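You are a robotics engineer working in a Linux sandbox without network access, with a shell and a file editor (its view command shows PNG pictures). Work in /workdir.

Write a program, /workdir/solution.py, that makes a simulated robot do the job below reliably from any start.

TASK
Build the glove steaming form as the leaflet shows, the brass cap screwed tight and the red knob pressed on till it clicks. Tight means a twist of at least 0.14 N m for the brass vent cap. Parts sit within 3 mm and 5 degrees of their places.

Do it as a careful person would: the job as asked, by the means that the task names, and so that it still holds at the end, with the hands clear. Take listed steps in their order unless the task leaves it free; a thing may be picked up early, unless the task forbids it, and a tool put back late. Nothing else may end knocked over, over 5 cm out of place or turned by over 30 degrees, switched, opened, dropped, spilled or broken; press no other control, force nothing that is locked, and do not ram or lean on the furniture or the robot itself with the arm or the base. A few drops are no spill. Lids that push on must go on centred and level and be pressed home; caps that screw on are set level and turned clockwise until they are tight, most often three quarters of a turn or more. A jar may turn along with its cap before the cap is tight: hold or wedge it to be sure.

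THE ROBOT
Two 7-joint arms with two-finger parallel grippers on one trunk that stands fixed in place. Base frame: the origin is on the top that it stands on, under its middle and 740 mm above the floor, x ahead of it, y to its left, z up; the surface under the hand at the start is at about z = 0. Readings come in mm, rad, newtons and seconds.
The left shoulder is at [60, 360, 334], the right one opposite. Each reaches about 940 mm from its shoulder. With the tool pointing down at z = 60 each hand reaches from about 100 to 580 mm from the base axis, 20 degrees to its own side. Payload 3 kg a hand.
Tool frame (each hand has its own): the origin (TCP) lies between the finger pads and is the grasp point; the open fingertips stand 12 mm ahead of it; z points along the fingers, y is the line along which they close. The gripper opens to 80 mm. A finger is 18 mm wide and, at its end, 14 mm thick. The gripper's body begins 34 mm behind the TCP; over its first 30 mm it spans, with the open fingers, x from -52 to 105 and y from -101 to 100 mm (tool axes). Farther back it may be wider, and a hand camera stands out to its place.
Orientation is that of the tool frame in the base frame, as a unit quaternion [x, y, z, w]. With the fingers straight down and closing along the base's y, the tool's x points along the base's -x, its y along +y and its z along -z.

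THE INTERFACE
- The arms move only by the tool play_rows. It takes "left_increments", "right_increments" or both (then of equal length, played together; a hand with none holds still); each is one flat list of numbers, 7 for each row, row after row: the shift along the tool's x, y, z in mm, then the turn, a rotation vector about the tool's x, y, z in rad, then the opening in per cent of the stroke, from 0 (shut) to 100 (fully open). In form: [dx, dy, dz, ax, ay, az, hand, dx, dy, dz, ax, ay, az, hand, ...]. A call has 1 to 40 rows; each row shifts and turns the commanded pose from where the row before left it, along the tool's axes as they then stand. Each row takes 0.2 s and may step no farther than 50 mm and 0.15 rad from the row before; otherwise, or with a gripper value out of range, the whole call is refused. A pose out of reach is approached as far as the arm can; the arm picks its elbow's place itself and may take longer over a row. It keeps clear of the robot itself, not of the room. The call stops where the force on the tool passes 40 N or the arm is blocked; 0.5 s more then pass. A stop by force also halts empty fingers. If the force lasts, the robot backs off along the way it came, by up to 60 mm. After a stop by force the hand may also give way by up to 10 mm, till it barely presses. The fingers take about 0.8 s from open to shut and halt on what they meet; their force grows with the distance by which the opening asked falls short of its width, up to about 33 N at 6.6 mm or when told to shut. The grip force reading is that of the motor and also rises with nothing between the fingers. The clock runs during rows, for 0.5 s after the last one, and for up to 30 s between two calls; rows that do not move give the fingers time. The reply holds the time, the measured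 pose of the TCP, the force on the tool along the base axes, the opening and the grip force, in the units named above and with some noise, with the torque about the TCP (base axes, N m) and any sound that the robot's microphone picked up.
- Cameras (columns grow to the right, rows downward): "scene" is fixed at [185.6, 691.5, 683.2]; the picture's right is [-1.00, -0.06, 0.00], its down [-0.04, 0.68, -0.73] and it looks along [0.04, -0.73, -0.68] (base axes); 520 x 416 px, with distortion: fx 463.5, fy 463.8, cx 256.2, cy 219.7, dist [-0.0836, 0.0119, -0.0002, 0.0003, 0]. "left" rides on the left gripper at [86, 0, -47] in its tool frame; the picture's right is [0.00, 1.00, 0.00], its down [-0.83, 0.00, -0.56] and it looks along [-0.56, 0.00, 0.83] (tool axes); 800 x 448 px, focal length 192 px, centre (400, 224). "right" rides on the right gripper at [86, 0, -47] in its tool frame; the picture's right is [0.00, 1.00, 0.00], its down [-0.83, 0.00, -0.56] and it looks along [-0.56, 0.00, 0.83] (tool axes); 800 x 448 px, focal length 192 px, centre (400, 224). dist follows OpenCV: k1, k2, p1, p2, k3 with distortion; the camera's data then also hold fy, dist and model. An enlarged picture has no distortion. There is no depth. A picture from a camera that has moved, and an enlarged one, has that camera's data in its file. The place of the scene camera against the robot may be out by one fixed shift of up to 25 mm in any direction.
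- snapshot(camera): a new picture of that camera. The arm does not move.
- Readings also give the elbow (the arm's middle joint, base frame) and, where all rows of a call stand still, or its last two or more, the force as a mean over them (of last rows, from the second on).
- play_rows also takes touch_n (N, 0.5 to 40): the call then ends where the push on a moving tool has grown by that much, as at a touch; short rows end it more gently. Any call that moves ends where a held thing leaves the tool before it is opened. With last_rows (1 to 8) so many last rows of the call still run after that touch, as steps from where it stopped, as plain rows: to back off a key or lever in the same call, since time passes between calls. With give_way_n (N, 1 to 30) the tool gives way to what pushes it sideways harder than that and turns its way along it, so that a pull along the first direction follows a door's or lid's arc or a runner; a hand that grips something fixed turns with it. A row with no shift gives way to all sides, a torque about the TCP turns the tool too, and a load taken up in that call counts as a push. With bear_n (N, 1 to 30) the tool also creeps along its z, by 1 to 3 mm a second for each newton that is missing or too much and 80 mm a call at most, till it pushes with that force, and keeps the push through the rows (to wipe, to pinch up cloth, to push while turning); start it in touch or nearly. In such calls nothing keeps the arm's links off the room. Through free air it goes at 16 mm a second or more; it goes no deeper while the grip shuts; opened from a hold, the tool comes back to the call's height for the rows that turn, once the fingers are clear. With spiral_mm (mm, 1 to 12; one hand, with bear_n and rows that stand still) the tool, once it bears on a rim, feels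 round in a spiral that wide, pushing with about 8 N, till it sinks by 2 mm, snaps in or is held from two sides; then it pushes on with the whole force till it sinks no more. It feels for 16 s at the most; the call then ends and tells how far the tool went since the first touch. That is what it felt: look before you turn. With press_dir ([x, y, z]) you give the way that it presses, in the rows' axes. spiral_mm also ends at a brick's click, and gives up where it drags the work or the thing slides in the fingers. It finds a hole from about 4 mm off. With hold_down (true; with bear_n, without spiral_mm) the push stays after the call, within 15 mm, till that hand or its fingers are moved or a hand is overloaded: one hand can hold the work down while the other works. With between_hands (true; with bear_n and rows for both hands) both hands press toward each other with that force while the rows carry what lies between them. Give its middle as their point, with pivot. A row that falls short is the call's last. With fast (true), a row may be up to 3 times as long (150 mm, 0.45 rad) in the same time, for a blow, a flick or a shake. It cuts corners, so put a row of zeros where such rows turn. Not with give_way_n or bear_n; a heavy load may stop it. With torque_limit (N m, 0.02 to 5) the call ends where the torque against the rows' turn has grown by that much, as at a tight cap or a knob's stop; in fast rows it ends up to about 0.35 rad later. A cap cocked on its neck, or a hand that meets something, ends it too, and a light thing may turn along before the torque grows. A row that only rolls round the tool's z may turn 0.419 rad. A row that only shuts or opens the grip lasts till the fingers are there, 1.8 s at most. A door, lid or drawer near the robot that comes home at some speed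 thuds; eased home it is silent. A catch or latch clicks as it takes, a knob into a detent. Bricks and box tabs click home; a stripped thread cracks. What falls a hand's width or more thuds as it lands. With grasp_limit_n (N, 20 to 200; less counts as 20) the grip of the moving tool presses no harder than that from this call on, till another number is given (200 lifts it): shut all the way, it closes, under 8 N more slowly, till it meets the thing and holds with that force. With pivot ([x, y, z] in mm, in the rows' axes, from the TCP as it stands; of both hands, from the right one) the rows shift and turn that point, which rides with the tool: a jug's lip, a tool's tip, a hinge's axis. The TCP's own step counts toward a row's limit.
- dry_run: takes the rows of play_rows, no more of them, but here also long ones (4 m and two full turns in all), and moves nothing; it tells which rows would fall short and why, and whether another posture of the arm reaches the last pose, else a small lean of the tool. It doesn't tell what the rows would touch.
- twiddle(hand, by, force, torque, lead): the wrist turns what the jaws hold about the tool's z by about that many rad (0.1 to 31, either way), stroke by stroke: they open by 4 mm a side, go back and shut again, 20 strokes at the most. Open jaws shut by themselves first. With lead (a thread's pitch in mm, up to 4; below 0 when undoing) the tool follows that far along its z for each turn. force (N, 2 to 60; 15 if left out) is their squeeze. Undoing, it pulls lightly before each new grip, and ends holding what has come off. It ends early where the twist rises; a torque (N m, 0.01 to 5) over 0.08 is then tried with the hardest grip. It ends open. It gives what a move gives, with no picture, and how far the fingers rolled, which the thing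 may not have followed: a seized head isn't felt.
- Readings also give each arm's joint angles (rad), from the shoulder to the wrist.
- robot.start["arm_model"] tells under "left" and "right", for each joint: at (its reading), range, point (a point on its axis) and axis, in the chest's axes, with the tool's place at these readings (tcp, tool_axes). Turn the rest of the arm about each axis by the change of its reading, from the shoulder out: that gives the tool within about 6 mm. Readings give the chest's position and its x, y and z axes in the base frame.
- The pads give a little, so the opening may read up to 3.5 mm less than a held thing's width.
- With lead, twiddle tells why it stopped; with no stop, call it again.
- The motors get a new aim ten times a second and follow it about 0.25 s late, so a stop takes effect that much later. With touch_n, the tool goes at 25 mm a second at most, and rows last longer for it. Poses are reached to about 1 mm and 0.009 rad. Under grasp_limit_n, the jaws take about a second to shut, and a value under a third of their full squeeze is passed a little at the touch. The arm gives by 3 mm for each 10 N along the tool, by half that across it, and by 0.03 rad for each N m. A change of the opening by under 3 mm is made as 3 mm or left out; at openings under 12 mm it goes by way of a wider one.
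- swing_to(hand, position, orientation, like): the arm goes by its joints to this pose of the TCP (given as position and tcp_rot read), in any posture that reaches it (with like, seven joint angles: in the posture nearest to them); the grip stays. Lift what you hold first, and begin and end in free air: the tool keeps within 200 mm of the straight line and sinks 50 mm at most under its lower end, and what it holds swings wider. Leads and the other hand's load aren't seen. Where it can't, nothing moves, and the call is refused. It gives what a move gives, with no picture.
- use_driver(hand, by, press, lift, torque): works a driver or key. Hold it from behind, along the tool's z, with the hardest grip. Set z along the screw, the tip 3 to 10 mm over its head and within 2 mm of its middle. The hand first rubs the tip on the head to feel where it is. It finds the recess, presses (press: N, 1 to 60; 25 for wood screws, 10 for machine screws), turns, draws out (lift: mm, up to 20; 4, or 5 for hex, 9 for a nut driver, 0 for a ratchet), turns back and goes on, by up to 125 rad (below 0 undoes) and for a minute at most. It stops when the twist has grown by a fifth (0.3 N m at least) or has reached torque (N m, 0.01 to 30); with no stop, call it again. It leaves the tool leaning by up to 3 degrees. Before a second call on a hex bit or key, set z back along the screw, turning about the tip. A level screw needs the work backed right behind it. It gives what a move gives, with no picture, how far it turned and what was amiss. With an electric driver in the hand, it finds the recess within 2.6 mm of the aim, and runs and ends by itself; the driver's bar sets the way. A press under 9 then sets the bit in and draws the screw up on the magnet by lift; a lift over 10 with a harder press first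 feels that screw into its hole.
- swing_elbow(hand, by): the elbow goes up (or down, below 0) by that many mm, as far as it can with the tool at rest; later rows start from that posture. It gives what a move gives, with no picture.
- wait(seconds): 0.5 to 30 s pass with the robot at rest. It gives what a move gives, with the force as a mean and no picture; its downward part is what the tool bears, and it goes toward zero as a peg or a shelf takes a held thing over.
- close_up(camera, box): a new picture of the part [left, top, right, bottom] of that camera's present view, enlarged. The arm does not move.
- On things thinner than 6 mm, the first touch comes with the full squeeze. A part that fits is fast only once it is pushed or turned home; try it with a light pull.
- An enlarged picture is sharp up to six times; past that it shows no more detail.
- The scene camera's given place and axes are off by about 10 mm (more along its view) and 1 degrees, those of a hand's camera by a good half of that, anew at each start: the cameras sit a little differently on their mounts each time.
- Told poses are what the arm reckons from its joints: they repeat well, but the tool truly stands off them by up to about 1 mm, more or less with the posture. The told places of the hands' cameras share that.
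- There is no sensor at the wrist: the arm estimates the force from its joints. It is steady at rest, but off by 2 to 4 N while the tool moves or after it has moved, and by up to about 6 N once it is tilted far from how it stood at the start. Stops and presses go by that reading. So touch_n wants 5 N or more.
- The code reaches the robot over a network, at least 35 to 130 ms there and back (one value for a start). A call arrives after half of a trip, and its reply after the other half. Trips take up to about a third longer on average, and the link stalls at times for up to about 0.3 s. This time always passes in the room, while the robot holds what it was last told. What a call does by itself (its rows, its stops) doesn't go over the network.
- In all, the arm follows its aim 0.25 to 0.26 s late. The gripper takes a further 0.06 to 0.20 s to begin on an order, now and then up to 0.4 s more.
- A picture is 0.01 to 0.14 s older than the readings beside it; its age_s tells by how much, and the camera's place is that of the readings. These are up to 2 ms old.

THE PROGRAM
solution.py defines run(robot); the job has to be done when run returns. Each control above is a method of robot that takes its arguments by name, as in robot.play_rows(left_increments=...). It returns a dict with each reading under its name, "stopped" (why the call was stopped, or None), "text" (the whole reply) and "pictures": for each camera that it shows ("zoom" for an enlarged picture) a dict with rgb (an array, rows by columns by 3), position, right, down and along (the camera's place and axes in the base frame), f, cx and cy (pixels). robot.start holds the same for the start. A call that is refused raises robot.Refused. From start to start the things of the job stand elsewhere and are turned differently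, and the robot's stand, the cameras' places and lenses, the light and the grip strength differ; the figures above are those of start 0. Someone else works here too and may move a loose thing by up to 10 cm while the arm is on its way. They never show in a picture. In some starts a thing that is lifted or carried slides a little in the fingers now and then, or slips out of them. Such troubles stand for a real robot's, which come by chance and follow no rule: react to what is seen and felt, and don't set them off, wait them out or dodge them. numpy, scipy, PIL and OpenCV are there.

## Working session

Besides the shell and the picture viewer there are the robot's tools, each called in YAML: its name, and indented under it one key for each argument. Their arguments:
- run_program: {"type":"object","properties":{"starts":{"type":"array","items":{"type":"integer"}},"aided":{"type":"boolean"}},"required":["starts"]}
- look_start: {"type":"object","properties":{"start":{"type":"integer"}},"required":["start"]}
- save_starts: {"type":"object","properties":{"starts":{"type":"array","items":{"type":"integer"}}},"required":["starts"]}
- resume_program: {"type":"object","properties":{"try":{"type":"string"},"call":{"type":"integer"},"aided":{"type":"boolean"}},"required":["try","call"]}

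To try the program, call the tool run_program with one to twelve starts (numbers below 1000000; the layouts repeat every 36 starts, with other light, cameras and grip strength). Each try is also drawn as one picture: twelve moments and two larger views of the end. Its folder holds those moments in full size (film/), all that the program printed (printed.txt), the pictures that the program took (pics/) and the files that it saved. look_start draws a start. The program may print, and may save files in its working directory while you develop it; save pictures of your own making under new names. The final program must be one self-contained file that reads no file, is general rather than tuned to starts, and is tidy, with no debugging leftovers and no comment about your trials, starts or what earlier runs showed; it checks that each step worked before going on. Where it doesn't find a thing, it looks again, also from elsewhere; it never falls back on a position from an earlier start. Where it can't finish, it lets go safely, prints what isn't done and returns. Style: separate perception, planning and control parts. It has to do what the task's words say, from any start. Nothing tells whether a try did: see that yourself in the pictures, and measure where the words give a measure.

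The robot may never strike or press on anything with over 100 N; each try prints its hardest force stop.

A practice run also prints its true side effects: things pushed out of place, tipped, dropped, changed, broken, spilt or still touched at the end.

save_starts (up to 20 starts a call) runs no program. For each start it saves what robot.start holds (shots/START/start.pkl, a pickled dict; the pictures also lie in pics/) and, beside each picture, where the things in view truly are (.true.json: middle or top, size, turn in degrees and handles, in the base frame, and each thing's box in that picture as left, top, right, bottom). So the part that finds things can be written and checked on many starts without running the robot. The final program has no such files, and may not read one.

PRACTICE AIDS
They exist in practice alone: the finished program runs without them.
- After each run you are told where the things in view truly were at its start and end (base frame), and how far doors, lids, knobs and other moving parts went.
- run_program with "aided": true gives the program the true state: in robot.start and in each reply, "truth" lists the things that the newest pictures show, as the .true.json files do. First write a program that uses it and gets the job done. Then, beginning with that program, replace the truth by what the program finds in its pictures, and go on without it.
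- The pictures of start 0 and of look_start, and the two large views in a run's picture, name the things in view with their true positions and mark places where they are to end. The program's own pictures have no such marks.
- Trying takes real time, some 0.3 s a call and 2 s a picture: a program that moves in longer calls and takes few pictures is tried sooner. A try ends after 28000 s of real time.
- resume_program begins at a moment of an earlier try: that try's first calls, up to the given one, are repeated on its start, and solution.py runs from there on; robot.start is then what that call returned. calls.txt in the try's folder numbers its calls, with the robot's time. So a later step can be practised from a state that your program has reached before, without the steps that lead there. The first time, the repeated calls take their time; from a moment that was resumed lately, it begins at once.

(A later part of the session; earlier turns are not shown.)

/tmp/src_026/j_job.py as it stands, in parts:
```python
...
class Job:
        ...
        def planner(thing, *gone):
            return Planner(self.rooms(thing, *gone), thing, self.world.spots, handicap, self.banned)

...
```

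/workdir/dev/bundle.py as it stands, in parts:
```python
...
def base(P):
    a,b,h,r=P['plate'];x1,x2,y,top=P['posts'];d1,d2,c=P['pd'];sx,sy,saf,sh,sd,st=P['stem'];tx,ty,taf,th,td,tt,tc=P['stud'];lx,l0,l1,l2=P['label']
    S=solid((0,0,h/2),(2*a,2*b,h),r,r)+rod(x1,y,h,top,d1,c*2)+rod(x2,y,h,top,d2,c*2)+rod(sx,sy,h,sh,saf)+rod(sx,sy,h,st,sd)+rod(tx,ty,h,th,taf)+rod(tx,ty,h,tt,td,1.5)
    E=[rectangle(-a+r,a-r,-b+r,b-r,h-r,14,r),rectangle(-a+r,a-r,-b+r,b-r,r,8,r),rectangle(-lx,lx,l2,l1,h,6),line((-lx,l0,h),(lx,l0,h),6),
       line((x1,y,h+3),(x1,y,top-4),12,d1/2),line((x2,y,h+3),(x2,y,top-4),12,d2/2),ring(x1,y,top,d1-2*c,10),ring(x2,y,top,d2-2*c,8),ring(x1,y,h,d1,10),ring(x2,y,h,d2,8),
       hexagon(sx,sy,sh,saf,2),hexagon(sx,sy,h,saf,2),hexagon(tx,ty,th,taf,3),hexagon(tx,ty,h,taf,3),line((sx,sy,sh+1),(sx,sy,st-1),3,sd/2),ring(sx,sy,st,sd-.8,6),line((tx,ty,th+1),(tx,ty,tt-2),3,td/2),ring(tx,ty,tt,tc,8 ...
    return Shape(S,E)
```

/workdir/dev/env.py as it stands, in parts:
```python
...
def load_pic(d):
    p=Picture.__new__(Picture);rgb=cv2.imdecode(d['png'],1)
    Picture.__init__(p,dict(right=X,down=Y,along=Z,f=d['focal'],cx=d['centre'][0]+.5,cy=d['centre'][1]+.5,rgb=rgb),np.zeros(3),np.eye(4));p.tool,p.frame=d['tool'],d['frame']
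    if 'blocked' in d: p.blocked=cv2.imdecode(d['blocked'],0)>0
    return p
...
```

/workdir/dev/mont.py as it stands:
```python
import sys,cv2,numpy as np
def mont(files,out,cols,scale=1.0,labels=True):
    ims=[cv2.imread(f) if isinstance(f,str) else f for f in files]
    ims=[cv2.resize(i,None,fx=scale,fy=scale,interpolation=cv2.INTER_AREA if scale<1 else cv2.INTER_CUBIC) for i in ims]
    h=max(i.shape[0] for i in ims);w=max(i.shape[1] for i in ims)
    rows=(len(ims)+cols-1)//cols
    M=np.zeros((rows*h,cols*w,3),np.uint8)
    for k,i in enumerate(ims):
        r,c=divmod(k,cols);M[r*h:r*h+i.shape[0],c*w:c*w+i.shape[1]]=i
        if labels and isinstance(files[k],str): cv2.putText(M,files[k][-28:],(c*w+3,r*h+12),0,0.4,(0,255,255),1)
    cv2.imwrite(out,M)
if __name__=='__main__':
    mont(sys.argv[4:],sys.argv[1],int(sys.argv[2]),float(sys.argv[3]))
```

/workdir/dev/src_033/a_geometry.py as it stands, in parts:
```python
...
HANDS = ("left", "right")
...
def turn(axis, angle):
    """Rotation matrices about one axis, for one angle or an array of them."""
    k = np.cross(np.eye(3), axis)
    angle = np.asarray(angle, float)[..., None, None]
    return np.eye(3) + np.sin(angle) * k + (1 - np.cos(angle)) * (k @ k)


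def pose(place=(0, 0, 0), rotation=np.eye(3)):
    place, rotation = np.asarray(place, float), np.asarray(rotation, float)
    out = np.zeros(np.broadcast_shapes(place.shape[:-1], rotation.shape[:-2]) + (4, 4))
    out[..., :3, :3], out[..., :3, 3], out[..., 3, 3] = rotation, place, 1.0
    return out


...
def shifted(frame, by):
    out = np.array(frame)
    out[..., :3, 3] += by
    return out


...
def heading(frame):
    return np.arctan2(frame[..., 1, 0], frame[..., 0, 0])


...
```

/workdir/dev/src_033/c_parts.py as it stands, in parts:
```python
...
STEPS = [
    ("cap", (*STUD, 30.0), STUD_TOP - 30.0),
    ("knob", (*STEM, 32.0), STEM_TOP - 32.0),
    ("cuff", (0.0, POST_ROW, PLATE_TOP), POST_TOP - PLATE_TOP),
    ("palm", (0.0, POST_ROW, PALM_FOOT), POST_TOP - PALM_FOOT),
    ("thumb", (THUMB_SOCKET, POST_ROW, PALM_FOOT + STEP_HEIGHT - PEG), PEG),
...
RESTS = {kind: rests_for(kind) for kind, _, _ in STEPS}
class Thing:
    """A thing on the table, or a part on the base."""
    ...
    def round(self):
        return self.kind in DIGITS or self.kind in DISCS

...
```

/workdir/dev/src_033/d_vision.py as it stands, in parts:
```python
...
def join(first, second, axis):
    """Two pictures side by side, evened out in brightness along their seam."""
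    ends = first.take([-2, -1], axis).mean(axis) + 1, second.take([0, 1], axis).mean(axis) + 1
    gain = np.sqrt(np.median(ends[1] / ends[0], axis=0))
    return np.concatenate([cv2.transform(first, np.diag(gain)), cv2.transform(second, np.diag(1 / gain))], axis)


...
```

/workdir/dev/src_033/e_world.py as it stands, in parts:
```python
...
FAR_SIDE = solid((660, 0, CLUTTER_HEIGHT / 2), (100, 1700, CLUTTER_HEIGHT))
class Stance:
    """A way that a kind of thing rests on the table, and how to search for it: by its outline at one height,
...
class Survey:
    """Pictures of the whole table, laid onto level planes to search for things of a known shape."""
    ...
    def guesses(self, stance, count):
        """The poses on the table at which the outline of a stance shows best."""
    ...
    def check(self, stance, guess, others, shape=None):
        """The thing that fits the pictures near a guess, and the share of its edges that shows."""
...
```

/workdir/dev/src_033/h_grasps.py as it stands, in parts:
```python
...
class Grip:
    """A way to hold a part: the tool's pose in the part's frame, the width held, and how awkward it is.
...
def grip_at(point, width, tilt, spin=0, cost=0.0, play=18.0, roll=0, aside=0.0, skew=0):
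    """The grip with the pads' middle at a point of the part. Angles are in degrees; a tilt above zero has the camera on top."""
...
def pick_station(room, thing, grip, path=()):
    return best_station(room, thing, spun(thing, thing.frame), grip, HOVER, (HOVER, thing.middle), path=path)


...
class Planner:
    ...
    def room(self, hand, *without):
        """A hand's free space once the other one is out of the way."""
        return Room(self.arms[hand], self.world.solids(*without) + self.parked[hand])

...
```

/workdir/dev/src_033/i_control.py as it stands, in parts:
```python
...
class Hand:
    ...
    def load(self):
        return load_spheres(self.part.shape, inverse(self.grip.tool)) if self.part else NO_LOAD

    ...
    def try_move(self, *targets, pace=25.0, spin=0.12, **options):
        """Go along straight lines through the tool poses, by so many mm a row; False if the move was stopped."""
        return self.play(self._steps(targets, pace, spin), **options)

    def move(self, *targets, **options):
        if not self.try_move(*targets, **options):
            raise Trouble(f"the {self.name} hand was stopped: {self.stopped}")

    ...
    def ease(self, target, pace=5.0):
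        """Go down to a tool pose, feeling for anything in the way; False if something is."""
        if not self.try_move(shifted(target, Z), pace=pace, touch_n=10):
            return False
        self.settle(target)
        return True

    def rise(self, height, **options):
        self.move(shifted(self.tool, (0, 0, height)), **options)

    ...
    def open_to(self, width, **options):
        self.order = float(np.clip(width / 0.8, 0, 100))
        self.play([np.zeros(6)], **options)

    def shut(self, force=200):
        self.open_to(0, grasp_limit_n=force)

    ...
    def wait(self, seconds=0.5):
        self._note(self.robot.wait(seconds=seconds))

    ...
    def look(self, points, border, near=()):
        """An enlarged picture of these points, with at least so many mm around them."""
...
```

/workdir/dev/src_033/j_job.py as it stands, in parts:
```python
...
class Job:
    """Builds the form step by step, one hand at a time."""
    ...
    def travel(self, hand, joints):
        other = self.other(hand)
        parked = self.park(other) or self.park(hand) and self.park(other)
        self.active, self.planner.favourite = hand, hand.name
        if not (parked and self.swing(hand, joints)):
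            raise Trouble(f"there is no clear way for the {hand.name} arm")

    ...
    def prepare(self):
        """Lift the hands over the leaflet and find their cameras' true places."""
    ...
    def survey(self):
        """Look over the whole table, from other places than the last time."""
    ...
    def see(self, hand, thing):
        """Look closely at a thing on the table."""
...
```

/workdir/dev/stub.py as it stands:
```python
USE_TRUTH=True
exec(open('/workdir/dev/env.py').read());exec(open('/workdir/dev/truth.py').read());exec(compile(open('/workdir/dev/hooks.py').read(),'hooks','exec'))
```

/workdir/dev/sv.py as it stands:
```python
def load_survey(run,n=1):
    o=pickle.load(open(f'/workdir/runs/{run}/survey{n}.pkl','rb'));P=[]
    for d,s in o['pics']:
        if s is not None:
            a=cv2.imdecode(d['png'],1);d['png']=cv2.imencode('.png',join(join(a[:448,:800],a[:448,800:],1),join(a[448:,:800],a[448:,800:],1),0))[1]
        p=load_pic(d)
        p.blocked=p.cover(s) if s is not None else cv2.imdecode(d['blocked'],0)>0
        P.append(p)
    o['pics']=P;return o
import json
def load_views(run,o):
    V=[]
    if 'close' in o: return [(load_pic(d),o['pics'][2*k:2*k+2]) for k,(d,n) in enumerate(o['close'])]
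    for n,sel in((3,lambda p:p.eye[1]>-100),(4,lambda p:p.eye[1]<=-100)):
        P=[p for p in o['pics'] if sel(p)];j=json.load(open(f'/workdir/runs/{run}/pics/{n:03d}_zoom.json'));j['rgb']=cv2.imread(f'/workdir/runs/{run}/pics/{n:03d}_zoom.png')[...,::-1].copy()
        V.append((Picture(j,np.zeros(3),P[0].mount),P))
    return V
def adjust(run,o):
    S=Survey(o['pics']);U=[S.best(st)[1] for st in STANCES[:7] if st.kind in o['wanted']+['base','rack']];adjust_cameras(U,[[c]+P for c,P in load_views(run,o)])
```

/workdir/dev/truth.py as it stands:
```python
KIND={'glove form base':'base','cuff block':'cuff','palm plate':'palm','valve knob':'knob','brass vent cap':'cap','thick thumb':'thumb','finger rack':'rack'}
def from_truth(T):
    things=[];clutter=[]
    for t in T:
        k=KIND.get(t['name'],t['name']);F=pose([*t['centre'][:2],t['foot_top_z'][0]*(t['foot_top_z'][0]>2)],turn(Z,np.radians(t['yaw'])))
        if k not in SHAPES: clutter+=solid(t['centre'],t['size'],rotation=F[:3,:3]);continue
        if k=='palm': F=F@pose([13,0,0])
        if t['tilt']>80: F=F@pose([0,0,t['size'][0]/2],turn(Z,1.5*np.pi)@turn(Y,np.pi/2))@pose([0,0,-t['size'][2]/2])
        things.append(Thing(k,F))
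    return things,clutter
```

```bash
cd /workdir; python - <<'EOF'
import re
L=[l.split() for l in open('runs/037_start116/calls.txt')]
# compress
out=[];prev=None
for l in L:
    if prev and prev[2]==l[3]: prev[3]+=1
    else: prev=[l[0],l[1],l[3],1];out.append(prev)
print(' '.join(f"{a}:{c[:5]}{'x%d'%n if n>1 else ''}" for a,b,c,n in out if int(a)>150)[:1500])
EOF
ls runs/037_start116/pics | wc -l; du -sh runs; df -h /workdir | tail -1; ls runs/037_start116/film; cat dev/xp.py | head -40
```

```text
151:play_x6 157:swingx2 159:close 160:dry_r 161:play_x6 167:close 168:swingx3 171:closex2 173:dry_r 174:play_x5 179:close 180:play_x8 188:closex2 190:play_ 191:swing 192:close 193:dry_r 194:play_x8 202:close 203:swing 204:play_ 205:swing 206:closex4 210:swing 211:closex4 215:swingx3 218:closex4 222:swing 223:closex4 227:swing 228:closex4 232:swing 233:closex4 237:swingx3 240:closex4 244:swing 245:closex4 249:swing 250:closex4 254:swing 255:closex4 259:swingx3 262:closex4 266:swing 267:closex4 271:swing 272:closex4 276:swing 277:closex4 281:swingx3 284:closex4 288:swing 289:closex4 293:swing 294:closex4 298:swing 299:closex4 303:swingx3 306:closex4 310:swing 311:closex4 315:swing 316:closex4 320:swing 321:closex4 325:swingx3 328:closex4 332:swing 333:closex4 337:swing 338:closex4 342:swing 343:closex4 347:swingx3 350:closex4 354:swing 355:closex4 359:swing 360:closex4 364:swing 365:closex4 369:swingx3 372:closex4 376:swing 377:closex4 381:swing 382:closex4 386:swing 387:closex4 391:swingx3 394:closex4 398:swing 399:closex4 403:swing 404:closex4 408:swing 409:closex4 413:swingx3 416:closex4 420:swing 421:closex4 425:swing
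414
7.9G	runs
/dev/vda        252G  9.5G   72G  12% /
00_0s.png
01_43s.png
02_64s.png
03_85s.png
04_131s.png
05_174s.png
06_207s.png
07_276s.png
08_345s.png
09_429s.png
10_531s.png
11_652s.png
exec(open('/workdir/dev/env.py').read());exec(open('/workdir/dev/truth.py').read())
DEG=[1,1,1,57.3,57.3,57.3]
def say(h,tag):
    o=h.reply;L=[l for l in o['text'].split('\n') if l.strip() and not l.startswith(('left_','right_','chest','time','truth'))]
    print(f"[{tag}] t={o['time']:.1f} p={h.tool[:3,3]} F={o[h.name+'_force']} M={o[h.name+'_torque']} w={h.width} g={o[h.name+'_grip_force']} q7={h.joints[6]:.2f}",' | '.join(L)[:420])
class XP:
    def __init__(s,robot):
        s.r=robot;s.H={h:Hand(robot,h) for h in HANDS};s.T,s.cl=from_truth(robot.start['truth']);s.base=[t for t in s.T if t.kind=='base'][0];s.done=[];s.n=0;s.at=None
        for h in s.H.values(): h.rise(max(0,400-h.tool[2,3]));print('cal',h.calibrate(),difference(MOUNT,h.mount)*DEG)
    def sol(s,*wo): return s.cl+[x for t in s.T if t not in wo for x in t.solids]
    def other(s,h): return s.H['left' if h.name=='right' else 'right']
    def room(s,h,*wo): o=s.other(h);return Room(h.arm,s.sol(*wo)+arm_solids(o.arm,o.joints))
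    def travel(s,h,q,load=NO_LOAD,*wo):
        t=time.time();way=s.room(h,*wo).route(h.joints,q,h.width,load);t=time.time()-t;t1=h.reply['time']
        def go(w,d=0):
            try: h.swing(w)
            except s.r.Refused as e:
                print('  REFUSED',d,e,h.joints,w,h.tool[:3,3],h.arm.forward(w)[:3,3])
                if d>2: raise
                go((h.joints+w)/2,d+1);go(w,d+1)
        for w in way: go(w)
        print(f'  travel {len(way)} plan {t:.1f}s sim {h.reply["time"]-t1:.1f}s dq',np.abs(h.joints-q).max().round(2),difference(h.arm.forward(q),h.tool)*DEG,h.stopped)
    def park(s,h):
        k=h.arm.side;c,q=s.room(h).reach(pose([[200,k*700,420]],turn(Z,k*1.1)@DOWN))
        if np.abs(q[0]-h.joints).max()>.2: s.travel(h,q[0])
    def see(s,h,sh,F,spread,wo,tag,others=(),pts=None):
        p=h.look(carry(F,sh.edges[:,:3]) if pts is None else pts,14);oth=placed(h.tool,jaw_solids(h.width))+list(others)+s.sol(*wo)
        f=fit(sh,F,[p],spread,others=oth);s.n+=1
        print('  see',tag,difference(F,f.frame)*DEG,f'{f.share:.2f} {f.count}')
        cv2.imwrite(f'o{s.n:02d}_{tag.split()[0]}.png',overlay(p,sh,f.frame,oth));return f.frame
    def pick(s,i,force=40):
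        kind,seat,travel=STEPS[i];th=[t for t in s.T if t.kind==kind and t not in s.done][0]
        goal=Goal([s.base.frame@pose(seat)],travel,True)
        P=plan_transfer({h:Room(s.H[h].arm,s.sol(th)) for h in HANDS},th,goal,{h:0 if h==s.at else .7 for h in HANDS});s.at=P.hand
        print('==',kind,P.hand,P.cost,np.degrees(np.arcsin(np.clip(P.grip.tool[2,0],-1,1))));h=s.H[P.hand];s.park(s.other(h))
        h.open_to(80);s.travel(h,P.pick.joints)
        sp=(3,3,.3,1e-5,1e-5,.03) if th.upright else (.3,3,3,.03,1e-5,1e-5)
        F=s.see(h,th.shape,th.frame,sp,[th],kind);G=F@inverse(th.frame)@P.pick.tool;th.frame=F
        h.open_to(P.grip.opening);h.move(shifted(G,[0,0,HOVER-5]),G,pace=20);print('  err',difference(G,h.tool)*DEG,h.stopped)
        h.open_to(0,grasp_limit_n=force);say(h,'grip');rel=P.grip.tool;rel=inverse(rel)
```

View /workdir/runs/037_start116/film.png

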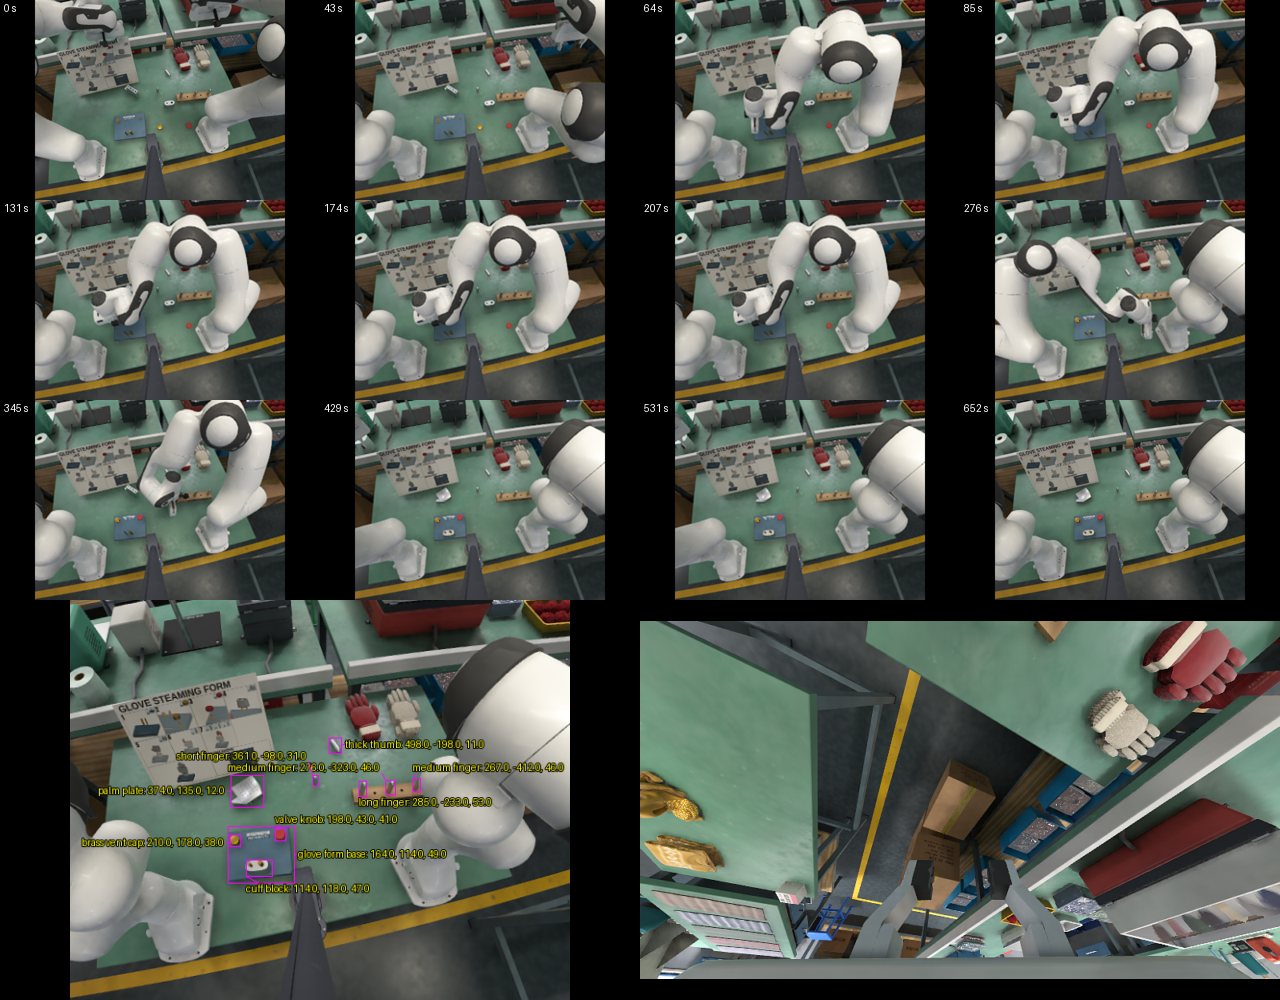

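```bash
cd /workdir; cat > dev/resume.py <<'EOF'
exec(open('/workdir/dev/stub.py').read())
def resumed(robot,base,done):
    job=Job(robot);w=job.world;job.done=done
    w.base=Thing('base',pose((*base[:2],0),turn(Z,np.radians(base[2]))))
    w.mounted=[Thing(k,w.base.frame@pose(s)) for k,s,_ in STEPS[:done]]
    for h in job.hands.values(): h.open_to(80)
    job.prepare();return job
def say(h,tag): print(f'[{tag}]',h.tool[:3,3],'F',ST['F'],'w',h.width,h.stopped or '')
def snap(h,name,pts,border=30):
    p=h.look(pts,border);cv2.imwrite(name+'.png',p.rgb[...,::-1]);return p
def truth_of(robot,name):
    for cam in('scene','left','right'):
        for t in robot.snapshot(camera=cam)['truth']:
            if t['name']==name: return {k:t[k] for k in('centre','yaw','tilt')}
EOF
cat > solution.py <<'EOF'
exec(open('/workdir/dev/resume.py').read())
def _run(robot):
    job=resumed(robot,(164,114,85),3);w=job.world
    job.survey();print(truth_of(robot,'palm plate'))
    o=pickle.load(open('survey1.pkl','rb'));S=Survey([load_pic(d) for d,_ in o['pics']])
    c=[]
    for rest in('flat','flat back'):
        st=Stance('palm',24,range(0,360,6),rest=RESTS['palm'][rest]);c+=[(*S.check(st,g,()),rest) for g in S.guesses(st,3)]
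    for s,t,r in c: print(r,round(s,2),t.middle,np.degrees(heading(t.frame)))
    s,palm,rest=max(c,key=lambda x:x[0]);w.clutter=FAR_SIDE;w.loose.append(palm)
    up=palm.frame[2,1]
    def wedge(x,theta,y):
        # closing line tilted by theta from the palm's z toward +x
        d=np.array([np.sin(theta),0,np.cos(theta)]);e=np.array([np.cos(theta),0,-np.sin(theta)])
        top=np.array([x,y*up,40.]);n=np.array([.65,0,.76]);L=(top-(-65.8,0,30))@n/(d@n)
        return [Grip(pose(top-d*L/2-9*e,np.c_[np.cross(sg*d,-up*Y),sg*d,-up*Y])@pose(-3*Z),L,L+20) for sg in(1,-1)]
    ch=[(pick_station(job.planner.room(n,palm),palm,g),n,g) for n in HANDS for g in wedge(-47,np.radians(20),1.5)]
    st,n,g=min(ch,key=lambda x:x[0].cost);print(n,st.cost,g.width);h=job.hands[n]
    job.travel(h,st.joints);job.see(h,palm);tool=palm.frame@g.tool
    h.open_to(g.opening);h.move(shifted(tool,50*Z));h.ease(tool);say(h,'down');snap(h,'a0',palm.middle,60)
    h.shut();say(h,'shut');h.wait();say(h,'wait');snap(h,'a1',palm.middle,60);print(truth_of(robot,'palm plate'))
    for k in range(4):
        h.try_move(shifted(h.tool,10*Z),pace=5);h.wait();say(h,'up');print(truth_of(robot,'palm plate'))
    snap(h,'a2',palm.middle+30*Z,70)
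EOF
```

```text
(no output)
```

resume_program:
  try: "037_start116"
  call: 204
  aided: true

```text
start 116: the program ran to its end; ended at 443 s after 32 calls; force stops 0; side effects: none; picture: runs/038_start116/film.png
truly, at the start (base frame, mm): glove form base middle [164.0, 114.0, 49.0], turned 85.0 degrees; cuff block middle [251.0, -150.0, 23.0], turned 86.0 degrees; palm plate middle [385.0, 69.0, 41.0], turned -138.0 degrees; medium finger middle [267.0, -412.0, 46.0], turned -96.0 degrees; long finger middle [285.0, -233.0, 53.0], turned -96.0 degrees; medium finger middle [276.0, -323.0, 46.0], turned -96.0 degrees; short finger middle [361.0, -98.0, 31.0], turned 31.0 degrees; thick thumb middle [498.0, -198.0, 11.0], turned -73.0 degrees; valve knob middle [94.0, -234.0, 9.0], turned -77.0 degrees; brass vent cap middle [123.0, -61.0, 8.0], turned -176.0 degrees; leaflet middle [555.0, 227.0, 133.0], turned -87.0 degrees; banded glove pair middle [590.0, -329.0, 30.0], turned -86.0 degrees; banded glove pair middle [582.0, -485.0, 30.0], turned -91.0 degrees; banded glove pair middle [591.0, -330.0, 10.0], turned -84.0 degrees; banded glove pair middle [577.0, -478.0, 10.0], turned -97.0 degrees; finger rack middle [276.0, -323.0, 11.0], turned -96.0 degrees
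truly, at the end (base frame, mm): glove form base middle [164.0, 114.0, 49.0], turned 85.0 degrees; cuff block middle [114.0, 118.0, 47.0], turned 85.0 degrees; palm plate middle [275.0, 108.0, 41.0], turned -64.0 degrees; medium finger middle [267.0, -412.0, 46.0], turned -96.0 degrees; long finger middle [285.0, -233.0, 53.0], turned -96.0 degrees; medium finger middle [276.0, -323.0, 46.0], turned -96.0 degrees; short finger middle [361.0, -98.0, 31.0], turned 31.0 degrees; thick thumb middle [498.0, -198.0, 11.0], turned -73.0 degrees; valve knob middle [198.0, 43.0, 41.0], turned 157.0 degrees; brass vent cap middle [210.0, 178.0, 38.0], turned 148.0 degrees
EXC
```

```bash
cd /workdir; cut -c1-220 runs/038_start116/log.txt | tail -30
```

```text
    #1  -2.2 -2.4 0.1 -0.0 0.0 0.9 s0.84 n264
    #2  -1.0 -0.7 0.2 0.0 0.0 0.8 s0.85 n273
    #3  -1.9 0.5 0.1 0.0 -0.0 0.6 s0.79 n240
    #4  -0.0 0.0 0.0 0.0 0.0 0.0 s0.00 n0
    #5  0.7 -0.7 0.0 -0.0 0.0 1.2 s0.20 n70
    #6  -0.6 -0.2 -0.0 -0.0 -0.0 -0.1 s0.20 n67
    #7  0.3 0.5 0.0 -0.0 -0.0 -1.0 s0.14 n45
    #8  -0.0 0.0 0.0 0.0 0.0 0.0 s0.00 n0
t=404..430 cpu 9.2 survey 
{'centre': [275.0, 108.0, 41.0], 'yaw': -64.0, 'tilt': 0}
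flat 0.23 [199.46  69.    12.  ] -106.42381145123531
flat 0.3 [125.22  76.01  12.  ] -96.41490279738214
flat 0.25 [ 559.07 -331.92   12.  ] 173.4896314039289
flat back 0.21 [130.78 161.98  12.  ] 88.7140234108371
flat back 0.22 [ 506.53 -663.01   12.  ] 96.79786474576748
flat back 0.22 [203.19 155.74  12.  ] 91.49634144901685
left inf 21.164371797069602
Traceback (most recent call last):
  File "hooks", line 93, in run
  File "solution.py", line 19, in _run
    job.travel(h,st.joints);job.see(h,palm);tool=palm.frame@g.tool
    ~~~~~~~~~~^^^^^^^^^^^^^
  File "/workdir/src/j_job.py", line 51, in travel
    if not (parked and self.swing(hand, joints)):
                       ~~~~~~~~~~^^^^^^^^^^^^^^
  File "/workdir/src/j_job.py", line 34, in swing
    if np.abs(hand.joints - joints).max() < 0.02:
              ~~~~~~~~~~~~^~~~~~~~
TypeError: unsupported operand type(s) for -: 'float' and 'NoneType'
```

```bash
cd /workdir; python - <<'EOF'
s=open('solution.py').read()
s=s.replace("""    job.survey();print(truth_of(robot,'palm plate'))
    o=pickle.load(open('survey1.pkl','rb'))""","""    job.survey();palm=[t for t in w.loose if t.kind=='palm'][0]
    g=grip_at((-4,0,75),24,0,0);st,n=min(((pick_station(job.planner.room(n,palm),palm,grip_at((-4,0,75),24,0,s)),n) for n in HANDS for s in(0,180)),key=lambda x:x[0].cost)
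    h=job.hands[n];job.travel(h,st.joints);h.move(st.tool);d=palm.frame[:3,1]*np.sign(palm.frame[0,1]);h.move(shifted(st.tool,58*d),pace=5);h.rise(100);w.loose.remove(palm)
    job.survey();print(truth_of(robot,'palm plate'))
    o=pickle.load(open('survey2.pkl','rb'))""")
open('solution.py','w').write(s)
EOF
```

```text
(no output)
```

resume_program:
  try: "037_start116"
  call: 204
  aided: true

```text
start 116: the program ran to its end; ended at 506 s after 85 calls; force stops 0; side effects: none; picture: runs/039_start116/film.png
truly, at the start (base frame, mm): glove form base middle [164.0, 114.0, 49.0], turned 85.0 degrees; cuff block middle [251.0, -150.0, 23.0], turned 86.0 degrees; palm plate middle [385.0, 69.0, 41.0], turned -138.0 degrees; medium finger middle [267.0, -412.0, 46.0], turned -96.0 degrees; long finger middle [285.0, -233.0, 53.0], turned -96.0 degrees; medium finger middle [276.0, -323.0, 46.0], turned -96.0 degrees; short finger middle [361.0, -98.0, 31.0], turned 31.0 degrees; thick thumb middle [498.0, -198.0, 11.0], turned -73.0 degrees; valve knob middle [94.0, -234.0, 9.0], turned -77.0 degrees; brass vent cap middle [123.0, -61.0, 8.0], turned -176.0 degrees; leaflet middle [555.0, 227.0, 133.0], turned -87.0 degrees; banded glove pair middle [590.0, -329.0, 30.0], turned -86.0 degrees; banded glove pair middle [582.0, -485.0, 30.0], turned -91.0 degrees; banded glove pair middle [591.0, -330.0, 10.0], turned -84.0 degrees; banded glove pair middle [577.0, -478.0, 10.0], turned -97.0 degrees; finger rack middle [276.0, -323.0, 11.0], turned -96.0 degrees
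truly, at the end (base frame, mm): glove form base middle [164.0, 114.0, 49.0], turned 85.0 degrees; cuff block middle [114.0, 118.0, 47.0], turned 85.0 degrees; palm plate middle [323.0, 123.0, 12.0], turned -65.0 degrees; medium finger middle [267.0, -412.0, 46.0], turned -96.0 degrees; long finger middle [285.0, -233.0, 53.0], turned -96.0 degrees; medium finger middle [276.0, -323.0, 46.0], turned -96.0 degrees; short finger middle [361.0, -98.0, 31.0], turned 31.0 degrees; thick thumb middle [498.0, -198.0, 11.0], turned -73.0 degrees; valve knob middle [198.0, 43.0, 41.0], turned 157.0 degrees; brass vent cap middle [210.0, 178.0, 38.0], turned 148.0 degrees; leaflet middle [555.0, 227.0, 133.0], turned -87.0 degrees
```

```bash
cd /workdir; cut -c1-220 runs/039_start116/log.txt | grep -v "  #" | tail -30; cd runs/039_start116; ls *.png
```

```text
t=404..404 cpu 0.9 calibrate True [ 3.58  1.92 -7.07  0.12  0.55  0.04]
t=404..404 cpu 0.6 calibrate True [-1.7  -5.03 -5.77  0.6   0.53 -0.02]
t=404..430 cpu 10.2 survey 
  SURVEY missing ['palm'] []
t=450..466 cpu 9.5 survey 
{'centre': [323.0, 123.0, 12.0], 'yaw': -65.0, 'tilt': 90}
flat 0.3 [316.97 112.39  12.  ] 18.541026340461876
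flat 0.13 [ 568.06 -642.05   12.  ] 81.87091495614656
flat 0.16 [ 508.03 -641.43   12.  ] 84.22424351954187
flat back 0.6 [322.06 123.46  12.  ] -64.5704439088303
flat back 0.27 [202.92 154.64  12.  ] 90.42500160711926
flat back 0.18 [ 510.36 -641.13   12.  ] 95.6274134572977
right 1.6404616778949188 21.164371797069602
[down] [296.9 161.   35.8] F [-0.1, 0.6, 1.5] w 41.6 stopped in row 8 (right hand): the force on the tool changed by as much as was asked; the commanded pose now lies on the row's line, as far along as the tool got
[shut] [296.  161.2  35.7] F [-0.1, 0.2, 0.1] w 0.0 
[wait] [296.  161.2  35.7] F [-0.1, 0.2, 0.3] w 0.0 
{'centre': [323.0, 123.0, 12.0], 'yaw': -65.0, 'tilt': 90}
[up] [296.1 161.4  45.6] F [0.3, -0.5, -0.1] w 0.0 
{'centre': [323.0, 123.0, 12.0], 'yaw': -65.0, 'tilt': 90}
[up] [296.2 161.2  56.1] F [0.0, 0.1, 0.4] w 0.0 
{'centre': [323.0, 123.0, 12.0], 'yaw': -65.0, 'tilt': 90}
[up] [296.3 161.   65.6] F [-0.1, 0.7, -0.6] w 0.0 
{'centre': [323.0, 123.0, 12.0], 'yaw': -65.0, 'tilt': 90}
[up] [295.5 161.3  75.8] F [0.1, -0.9, -1.0] w 0.0 
{'centre': [323.0, 123.0, 12.0], 'yaw': -65.0, 'tilt': 90}
a0.png
a1.png
a2.png
film.png
```

```bash
cd /workdir; tail -2 runs/039_start116/calls.txt; cat >> dev/resume.py <<'EOF'
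def load_world(job,path):
    o=pickle.load(open(path,'rb'));w=job.world
    w.loose=[Thing(k,f) for k,f in o['loose']];w.move(w.base,o['base']);w.clutter,w.spots=FAR_SIDE,o['spots'];job.lost=False
EOF
cat > solution.py <<'EOF'
exec(open('/workdir/dev/resume.py').read())
def _run(robot):
    job=resumed(robot,(164,114,85),3);w=job.world;load_world(job,'/workdir/runs/039_start116/world2.pkl')
    F=pose(rotation=turn(Z,np.radians(-64.57)))@RESTS['palm']['flat back'];palm=Thing('palm',F);palm.frame=shifted(F,(322.06,123.46,12)-palm.middle);w.loose.append(palm)
    up=palm.frame[2,1]
    def wedge(x,theta,y):
        # closing line tilted by theta from the palm's z toward +x
        d=np.array([np.sin(theta),0,np.cos(theta)]);e=np.array([np.cos(theta),0,-np.sin(theta)])
        top=np.array([x,y*up,40.]);n=np.array([.65,0,.76]);L=(top-(-65.8,0,30))@n/(d@n)
        return [Grip(pose(top-d*L/2-9*e,np.c_[np.cross(sg*d,-up*Y),sg*d,-up*Y])@pose(-3*Z),L,L+10) for sg in(1,-1)]
    ch=[(pick_station(job.planner.room(n,palm),palm,g),n,g) for n in HANDS for g in wedge(-49,np.radians(20),0)]
    st,n,g=min(ch,key=lambda x:x[0].cost);print(n,st.cost,g.width);h=job.hands[n]
    job.travel(h,st.joints);job.see(h,palm);tool=palm.frame@g.tool
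    h.open_to(g.opening);h.move(shifted(tool,50*Z));h.ease(tool);say(h,'down');snap(h,'a0',palm.middle,60)
    h.shut();say(h,'shut');h.wait();say(h,'wait');snap(h,'a1',palm.middle,60);print(truth_of(robot,'palm plate'))
    for k in range(4):
        h.try_move(shifted(h.tool,10*Z),pace=5);h.wait();say(h,'up');print(truth_of(robot,'palm plate'))
    snap(h,'a2',palm.middle+30*Z,70)
EOF
```

```text
288 506.3 s snapshot
289 506.4 s close_up
```

resume_program:
  try: "039_start116"
  call: 289
  aided: true

```text
start 116: the program ran to its end; ended at 536 s after 32 calls; force stops 0; side effects: gf palm is still touched; picture: runs/040_start116/film.png
truly, at the start (base frame, mm): glove form base middle [164.0, 114.0, 49.0], turned 85.0 degrees; cuff block middle [251.0, -150.0, 23.0], turned 86.0 degrees; palm plate middle [385.0, 69.0, 41.0], turned -138.0 degrees; medium finger middle [267.0, -412.0, 46.0], turned -96.0 degrees; long finger middle [285.0, -233.0, 53.0], turned -96.0 degrees; medium finger middle [276.0, -323.0, 46.0], turned -96.0 degrees; short finger middle [361.0, -98.0, 31.0], turned 31.0 degrees; thick thumb middle [498.0, -198.0, 11.0], turned -73.0 degrees; valve knob middle [94.0, -234.0, 9.0], turned -77.0 degrees; brass vent cap middle [123.0, -61.0, 8.0], turned -176.0 degrees; leaflet middle [555.0, 227.0, 133.0], turned -87.0 degrees; banded glove pair middle [590.0, -329.0, 30.0], turned -86.0 degrees; banded glove pair middle [582.0, -485.0, 30.0], turned -91.0 degrees; banded glove pair middle [591.0, -330.0, 10.0], turned -84.0 degrees; banded glove pair middle [577.0, -478.0, 10.0], turned -97.0 degrees; finger rack middle [276.0, -323.0, 11.0], turned -96.0 degrees
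truly, at the end (base frame, mm): glove form base middle [164.0, 114.0, 49.0], turned 85.0 degrees; cuff block middle [114.0, 118.0, 47.0], turned 85.0 degrees; palm plate middle [323.0, 123.0, 52.0], turned -64.0 degrees; medium finger middle [267.0, -412.0, 46.0], turned -96.0 degrees; long finger middle [285.0, -233.0, 53.0], turned -96.0 degrees; medium finger middle [276.0, -323.0, 46.0], turned -96.0 degrees; short finger middle [361.0, -98.0, 31.0], turned 31.0 degrees; thick thumb middle [498.0, -198.0, 11.0], turned -73.0 degrees; valve knob middle [198.0, 43.0, 41.0], turned 157.0 degrees; brass vent cap middle [210.0, 178.0, 38.0], turned 148.0 degrees; leaflet middle [555.0, 227.0, 133.0], turned -87.0 degrees
```

```bash
cd /workdir; cut -c1-160 runs/040_start116/log.txt | tail -18; python dev/mont.py dev/m.png 3 0.6 runs/040_start116/a[012].png
```

```text
t=513..513 cpu 0.8 calibrate True [ 3.5   1.98 -7.11  0.16  0.58  0.01]
t=513..513 cpu 0.5 calibrate True [-2.32 -5.32 -5.46  0.38  0.8  -0.15]
right 2.692010541685327 19.776194030359687
    #1  0.7 -0.2 -0.0 0.0 0.0 -0.1 s0.56 n31
[down] [295.3 163.5  14.7] F [1.1, 0.1, 1.0] w 30.0 
[shut] [295.4 163.6  14.9] F [-0.1, -0.5, 3.4] w 20.1 
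[wait] [295.5 163.5  14.9] F [0.5, 0.3, 1.2] w 19.8 
{'centre': [323.0, 123.0, 12.0], 'yaw': -64.0, 'tilt': 90}
[up] [295.4 163.   25.2] F [0.6, 0.1, -2.9] w 19.8 
{'centre': [323.0, 123.0, 23.0], 'yaw': -64.0, 'tilt': 90}
[up] [295.5 163.   34.7] F [0.3, -0.2, -2.9] w 19.8 
{'centre': [323.0, 123.0, 32.0], 'yaw': -64.0, 'tilt': 90}
[up] [295.3 162.8  44.9] F [0.1, -0.1, -3.0] w 19.8 
{'centre': [323.0, 123.0, 42.0], 'yaw': -64.0, 'tilt': 90}
[up] [295.7 163.3  54.2] F [-1.2, 0.2, -2.1] w 19.8 
{'centre': [323.0, 123.0, 52.0], 'yaw': -64.0, 'tilt': 90}
```

View /workdir/dev/m.png

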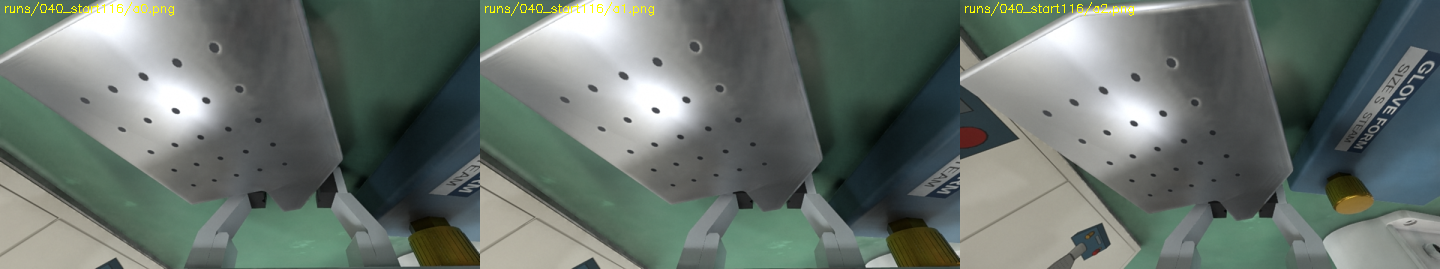

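```bash
cd /workdir
cat dev/t_hunt.py dev/t_hunt.sh; cat dev/t_up.py; python - <<'EOF'
import pickle,glob
for f in sorted(glob.glob('/workdir/runs/036*/survey2.pkl')):
    o=pickle.load(open(f,'rb'));print(f.split('/')[3][4:],end=': ')
    seen=set()
    for t in o['truth']:
        if t['name'] in('cuff block','palm plate','valve knob','brass vent cap','short finger','medium finger') and t['name'] not in seen and not (t['name']=='medium finger' and t['tilt']<5):
            seen.add(t['name']);print(t['name'][:5],'z%.0f t%.0f'%(t['centre'][2],t['tilt']),end=' | ')
    print()
EOF
```

```text
# python dev/t_hunt.py RUN[:n] kinds  -> hunts with the regular finds as known things
exec(open('/workdir/dev/env.py').read());exec(open('/workdir/dev/sv.py').read());exec(open('/workdir/dev/truth.py').read())
run,_,n=sys.argv[1].partition(':');o=load_survey(run,int(n or 2));w=World();w.base=Thing('base',o['base']);w.mounted=[Thing(*m) for m in o['mounted']]
w.update([[c]+P for c,P in load_views(run,o)],o['wanted']+['x']);S=Survey(o['pics']);T={}
for t in o['truth']: T.setdefault(KIND.get(t['name'],t['name']),[]).append(t)
ims=[];out=[]
for kind in sys.argv[2].split(','):
    kind=kind.replace('_',' finger')
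    if kind not in T: continue
    t=max(T[kind],key=lambda t:t['tilt']);c=np.array(t['centre'],float);t0=time.time()
    keep=[x for x in w.loose if x.kind not in RESTS or np.linalg.norm(x.middle-c)>25 and any(np.linalg.norm(x.middle-y['centre'])<6 for y in T.get(x.kind,[]))]
    known=pickle.load(open(f'/workdir/runs/{run}/world1.pkl','rb'))['clutter']+POLE+ARM_FEET+w.base.solids[1:]+[s for x in keep+w.mounted if x.kind!='rack' for s in x.solids];sup=w.base.solids[:1]+[s for x in keep if x.kind=='rack' for s in x.solids]
    res=[]
    for s,x in S.hunt(kind,known,sup):
        res.append((s,x))
        if s>.7: break
    s,x=max(res,key=lambda r:r[0],default=(0,None))
    out.append(f"{kind[:3]} z{c[2]:.0f} t{t['tilt']}: "+' '.join(f'{s:.2f}/e{np.linalg.norm(x.middle-c):.0f}/t{np.degrees(np.arccos(x.frame[2,2]*.99999)):.0f}' for s,x in res if s>.5 or np.linalg.norm(x.middle-c)<30)+f' {time.time()-t0:.0f}s')
    p=min(o['pics'],key=lambda p:np.linalg.norm(p.eye-c));im=overlay(p,x.shape,x.frame,known+sup) if x else p.rgb[...,::-1].copy()
    u,v=np.clip(p.project(c).astype(int),90,p.size-90);im=np.ascontiguousarray(im[v-90:v+90,u-90:u+90]);cv2.putText(im,f'{run[9:]} {kind[:3]} {s:.2f}',(2,12),0,.45,(255,255,255));ims.append(im)
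print(sys.argv[1][4:],' | '.join(out));pickle.dump(ims,open(f'/tmp/h_{run}.pkl','wb'))
cd /workdir; export OMP_NUM_THREADS=1 OPENBLAS_NUM_THREADS=1; rm -f /tmp/h_0*.pkl
for r in 74 76 84 96 97 99 101 104; do echo 036_start$r:${2:-2}; done | xargs -P2 -I{} python dev/t_hunt.py {} $1
python -c "
exec(open('/workdir/dev/env.py').read());mont([i for f in sorted(glob.glob('/tmp/h_0*.pkl')) for i in pickle.load(open(f,'rb'))],'dev/m.png',8)"
exec(open('/workdir/dev/env.py').read());exec(open('/workdir/dev/sv.py').read());exec(open('/workdir/dev/truth.py').read())
_chk=Survey.check;LOG=[]
def chk(*a): r=_chk(*a);LOG.append(r);return r
Survey.check=chk
ims=[]
for arg in sys.argv[1:]:
    run,_,n=arg.partition(':');n=int(n or 1)
    o=load_survey(run,n);T,C=from_truth(o['truth']);w=World();t0=time.time()
    if o['base'] is not None: w.base=Thing('base',o['base']);w.mounted=[Thing(*m) for m in o['mounted']]
    LOG.clear();miss=w.update([[c]+P for c,P in load_views(run,o)],o['wanted']);S=Survey(o['pics']);out=[]
    sh={id(t):s for s,t in LOG}
    for t in w.loose+[w.base]*bool(w.base):
        c=[x for x in T if x.kind==t.kind];e=min([np.linalg.norm(x.middle-t.middle) for x in c],default=-1)
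        a=min([np.degrees(angle_between(x.frame[:3,2*t.round],t.frame[:3,2*t.round])) for x in c],default=0)
        out.append(f"{t.kind[:3]} {sh.get(id(t),max([s for s,x in LOG if x.kind=='base']))*100:.0f}"+(f" e{e:.0f}" if e>2 or e<0 else '')+(f" a{a:.0f}" if a>2 and t.kind!='rack' else ''))
    left=list(o['wanted'])
    for t in w.loose:
        if t.kind in left: left.remove(t.kind)
    far=[f'{s:.2f}{t.kind[:3]}{int(t.upright)}@'+min(w.loose+[w.base],key=lambda u:distance(u.solids,t.middle[None])[0]).kind[:3] for s,t in LOG if s>.4 and t.kind not in('base','rack','leaflet') and all(np.linalg.norm(t.middle-u.middle)>1 for u in w.loose)]
    print(arg[4:],' '.join(out),'MISSING' if miss+left else '',miss+left or '',sorted(far)[::-1][:2],f'{time.time()-t0:.0f}s')
    im=cv2.cvtColor((S.bare*100+S.top*60).T.copy(),cv2.COLOR_GRAY2BGR)
    for col,sol in(((0,0,255),w.clutter),((0,255,255),C),((0,255,0),[s for t in w.loose+[w.base] for s in t.solids])):
        for f,h,_,_ in sol: cv2.polylines(im,[cv2.convexHull(((carry(f,grid(*zip(-h,h)))[:,:2]-CORNER)/CELL)[:,::-1].astype(np.int32))],True,col,1)
    ims.append(cv2.resize(im,None,fx=.6,fy=.6,interpolation=cv2.INTER_AREA))
mont(ims,'dev/m.png',4)
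start101: cuff  z18 t97 | palm  z28 t90 | mediu z9 t90 | short z32 t90 | valve z33 t0 | brass z32 t180 | 
start104: cuff  z42 t97 | palm  z25 t92 | mediu z9 t90 | short z33 t90 | valve z33 t0 | brass z32 t0 | 
start74: cuff  z47 t0 | palm  z12 t90 | mediu z33 t90 | short z31 t0 | valve z9 t0 | brass z32 t0 | 
start76: cuff  z23 t0 | palm  z43 t40 | mediu z9 t90 | short z33 t90 | valve z9 t0 | brass z14 t90 | 
start84: cuff  z18 t97 | palm  z67 t40 | mediu z33 t90 | short z9 t90 | valve z9 t180 | brass z32 t0 | 
start96: cuff  z18 t97 | palm  z12 t90 | short z31 t0 | valve z9 t0 | brass z8 t0 | 
start97: cuff  z33 t95 | palm  z40 t90 | mediu z33 t90 | short z31 t0 | valve z9 t180 | brass z32 t180 | 
start99: cuff  z27 t92 | palm  z29 t83 | short z9 t90 | valve z9 t180 | brass z8 t0 | 
```

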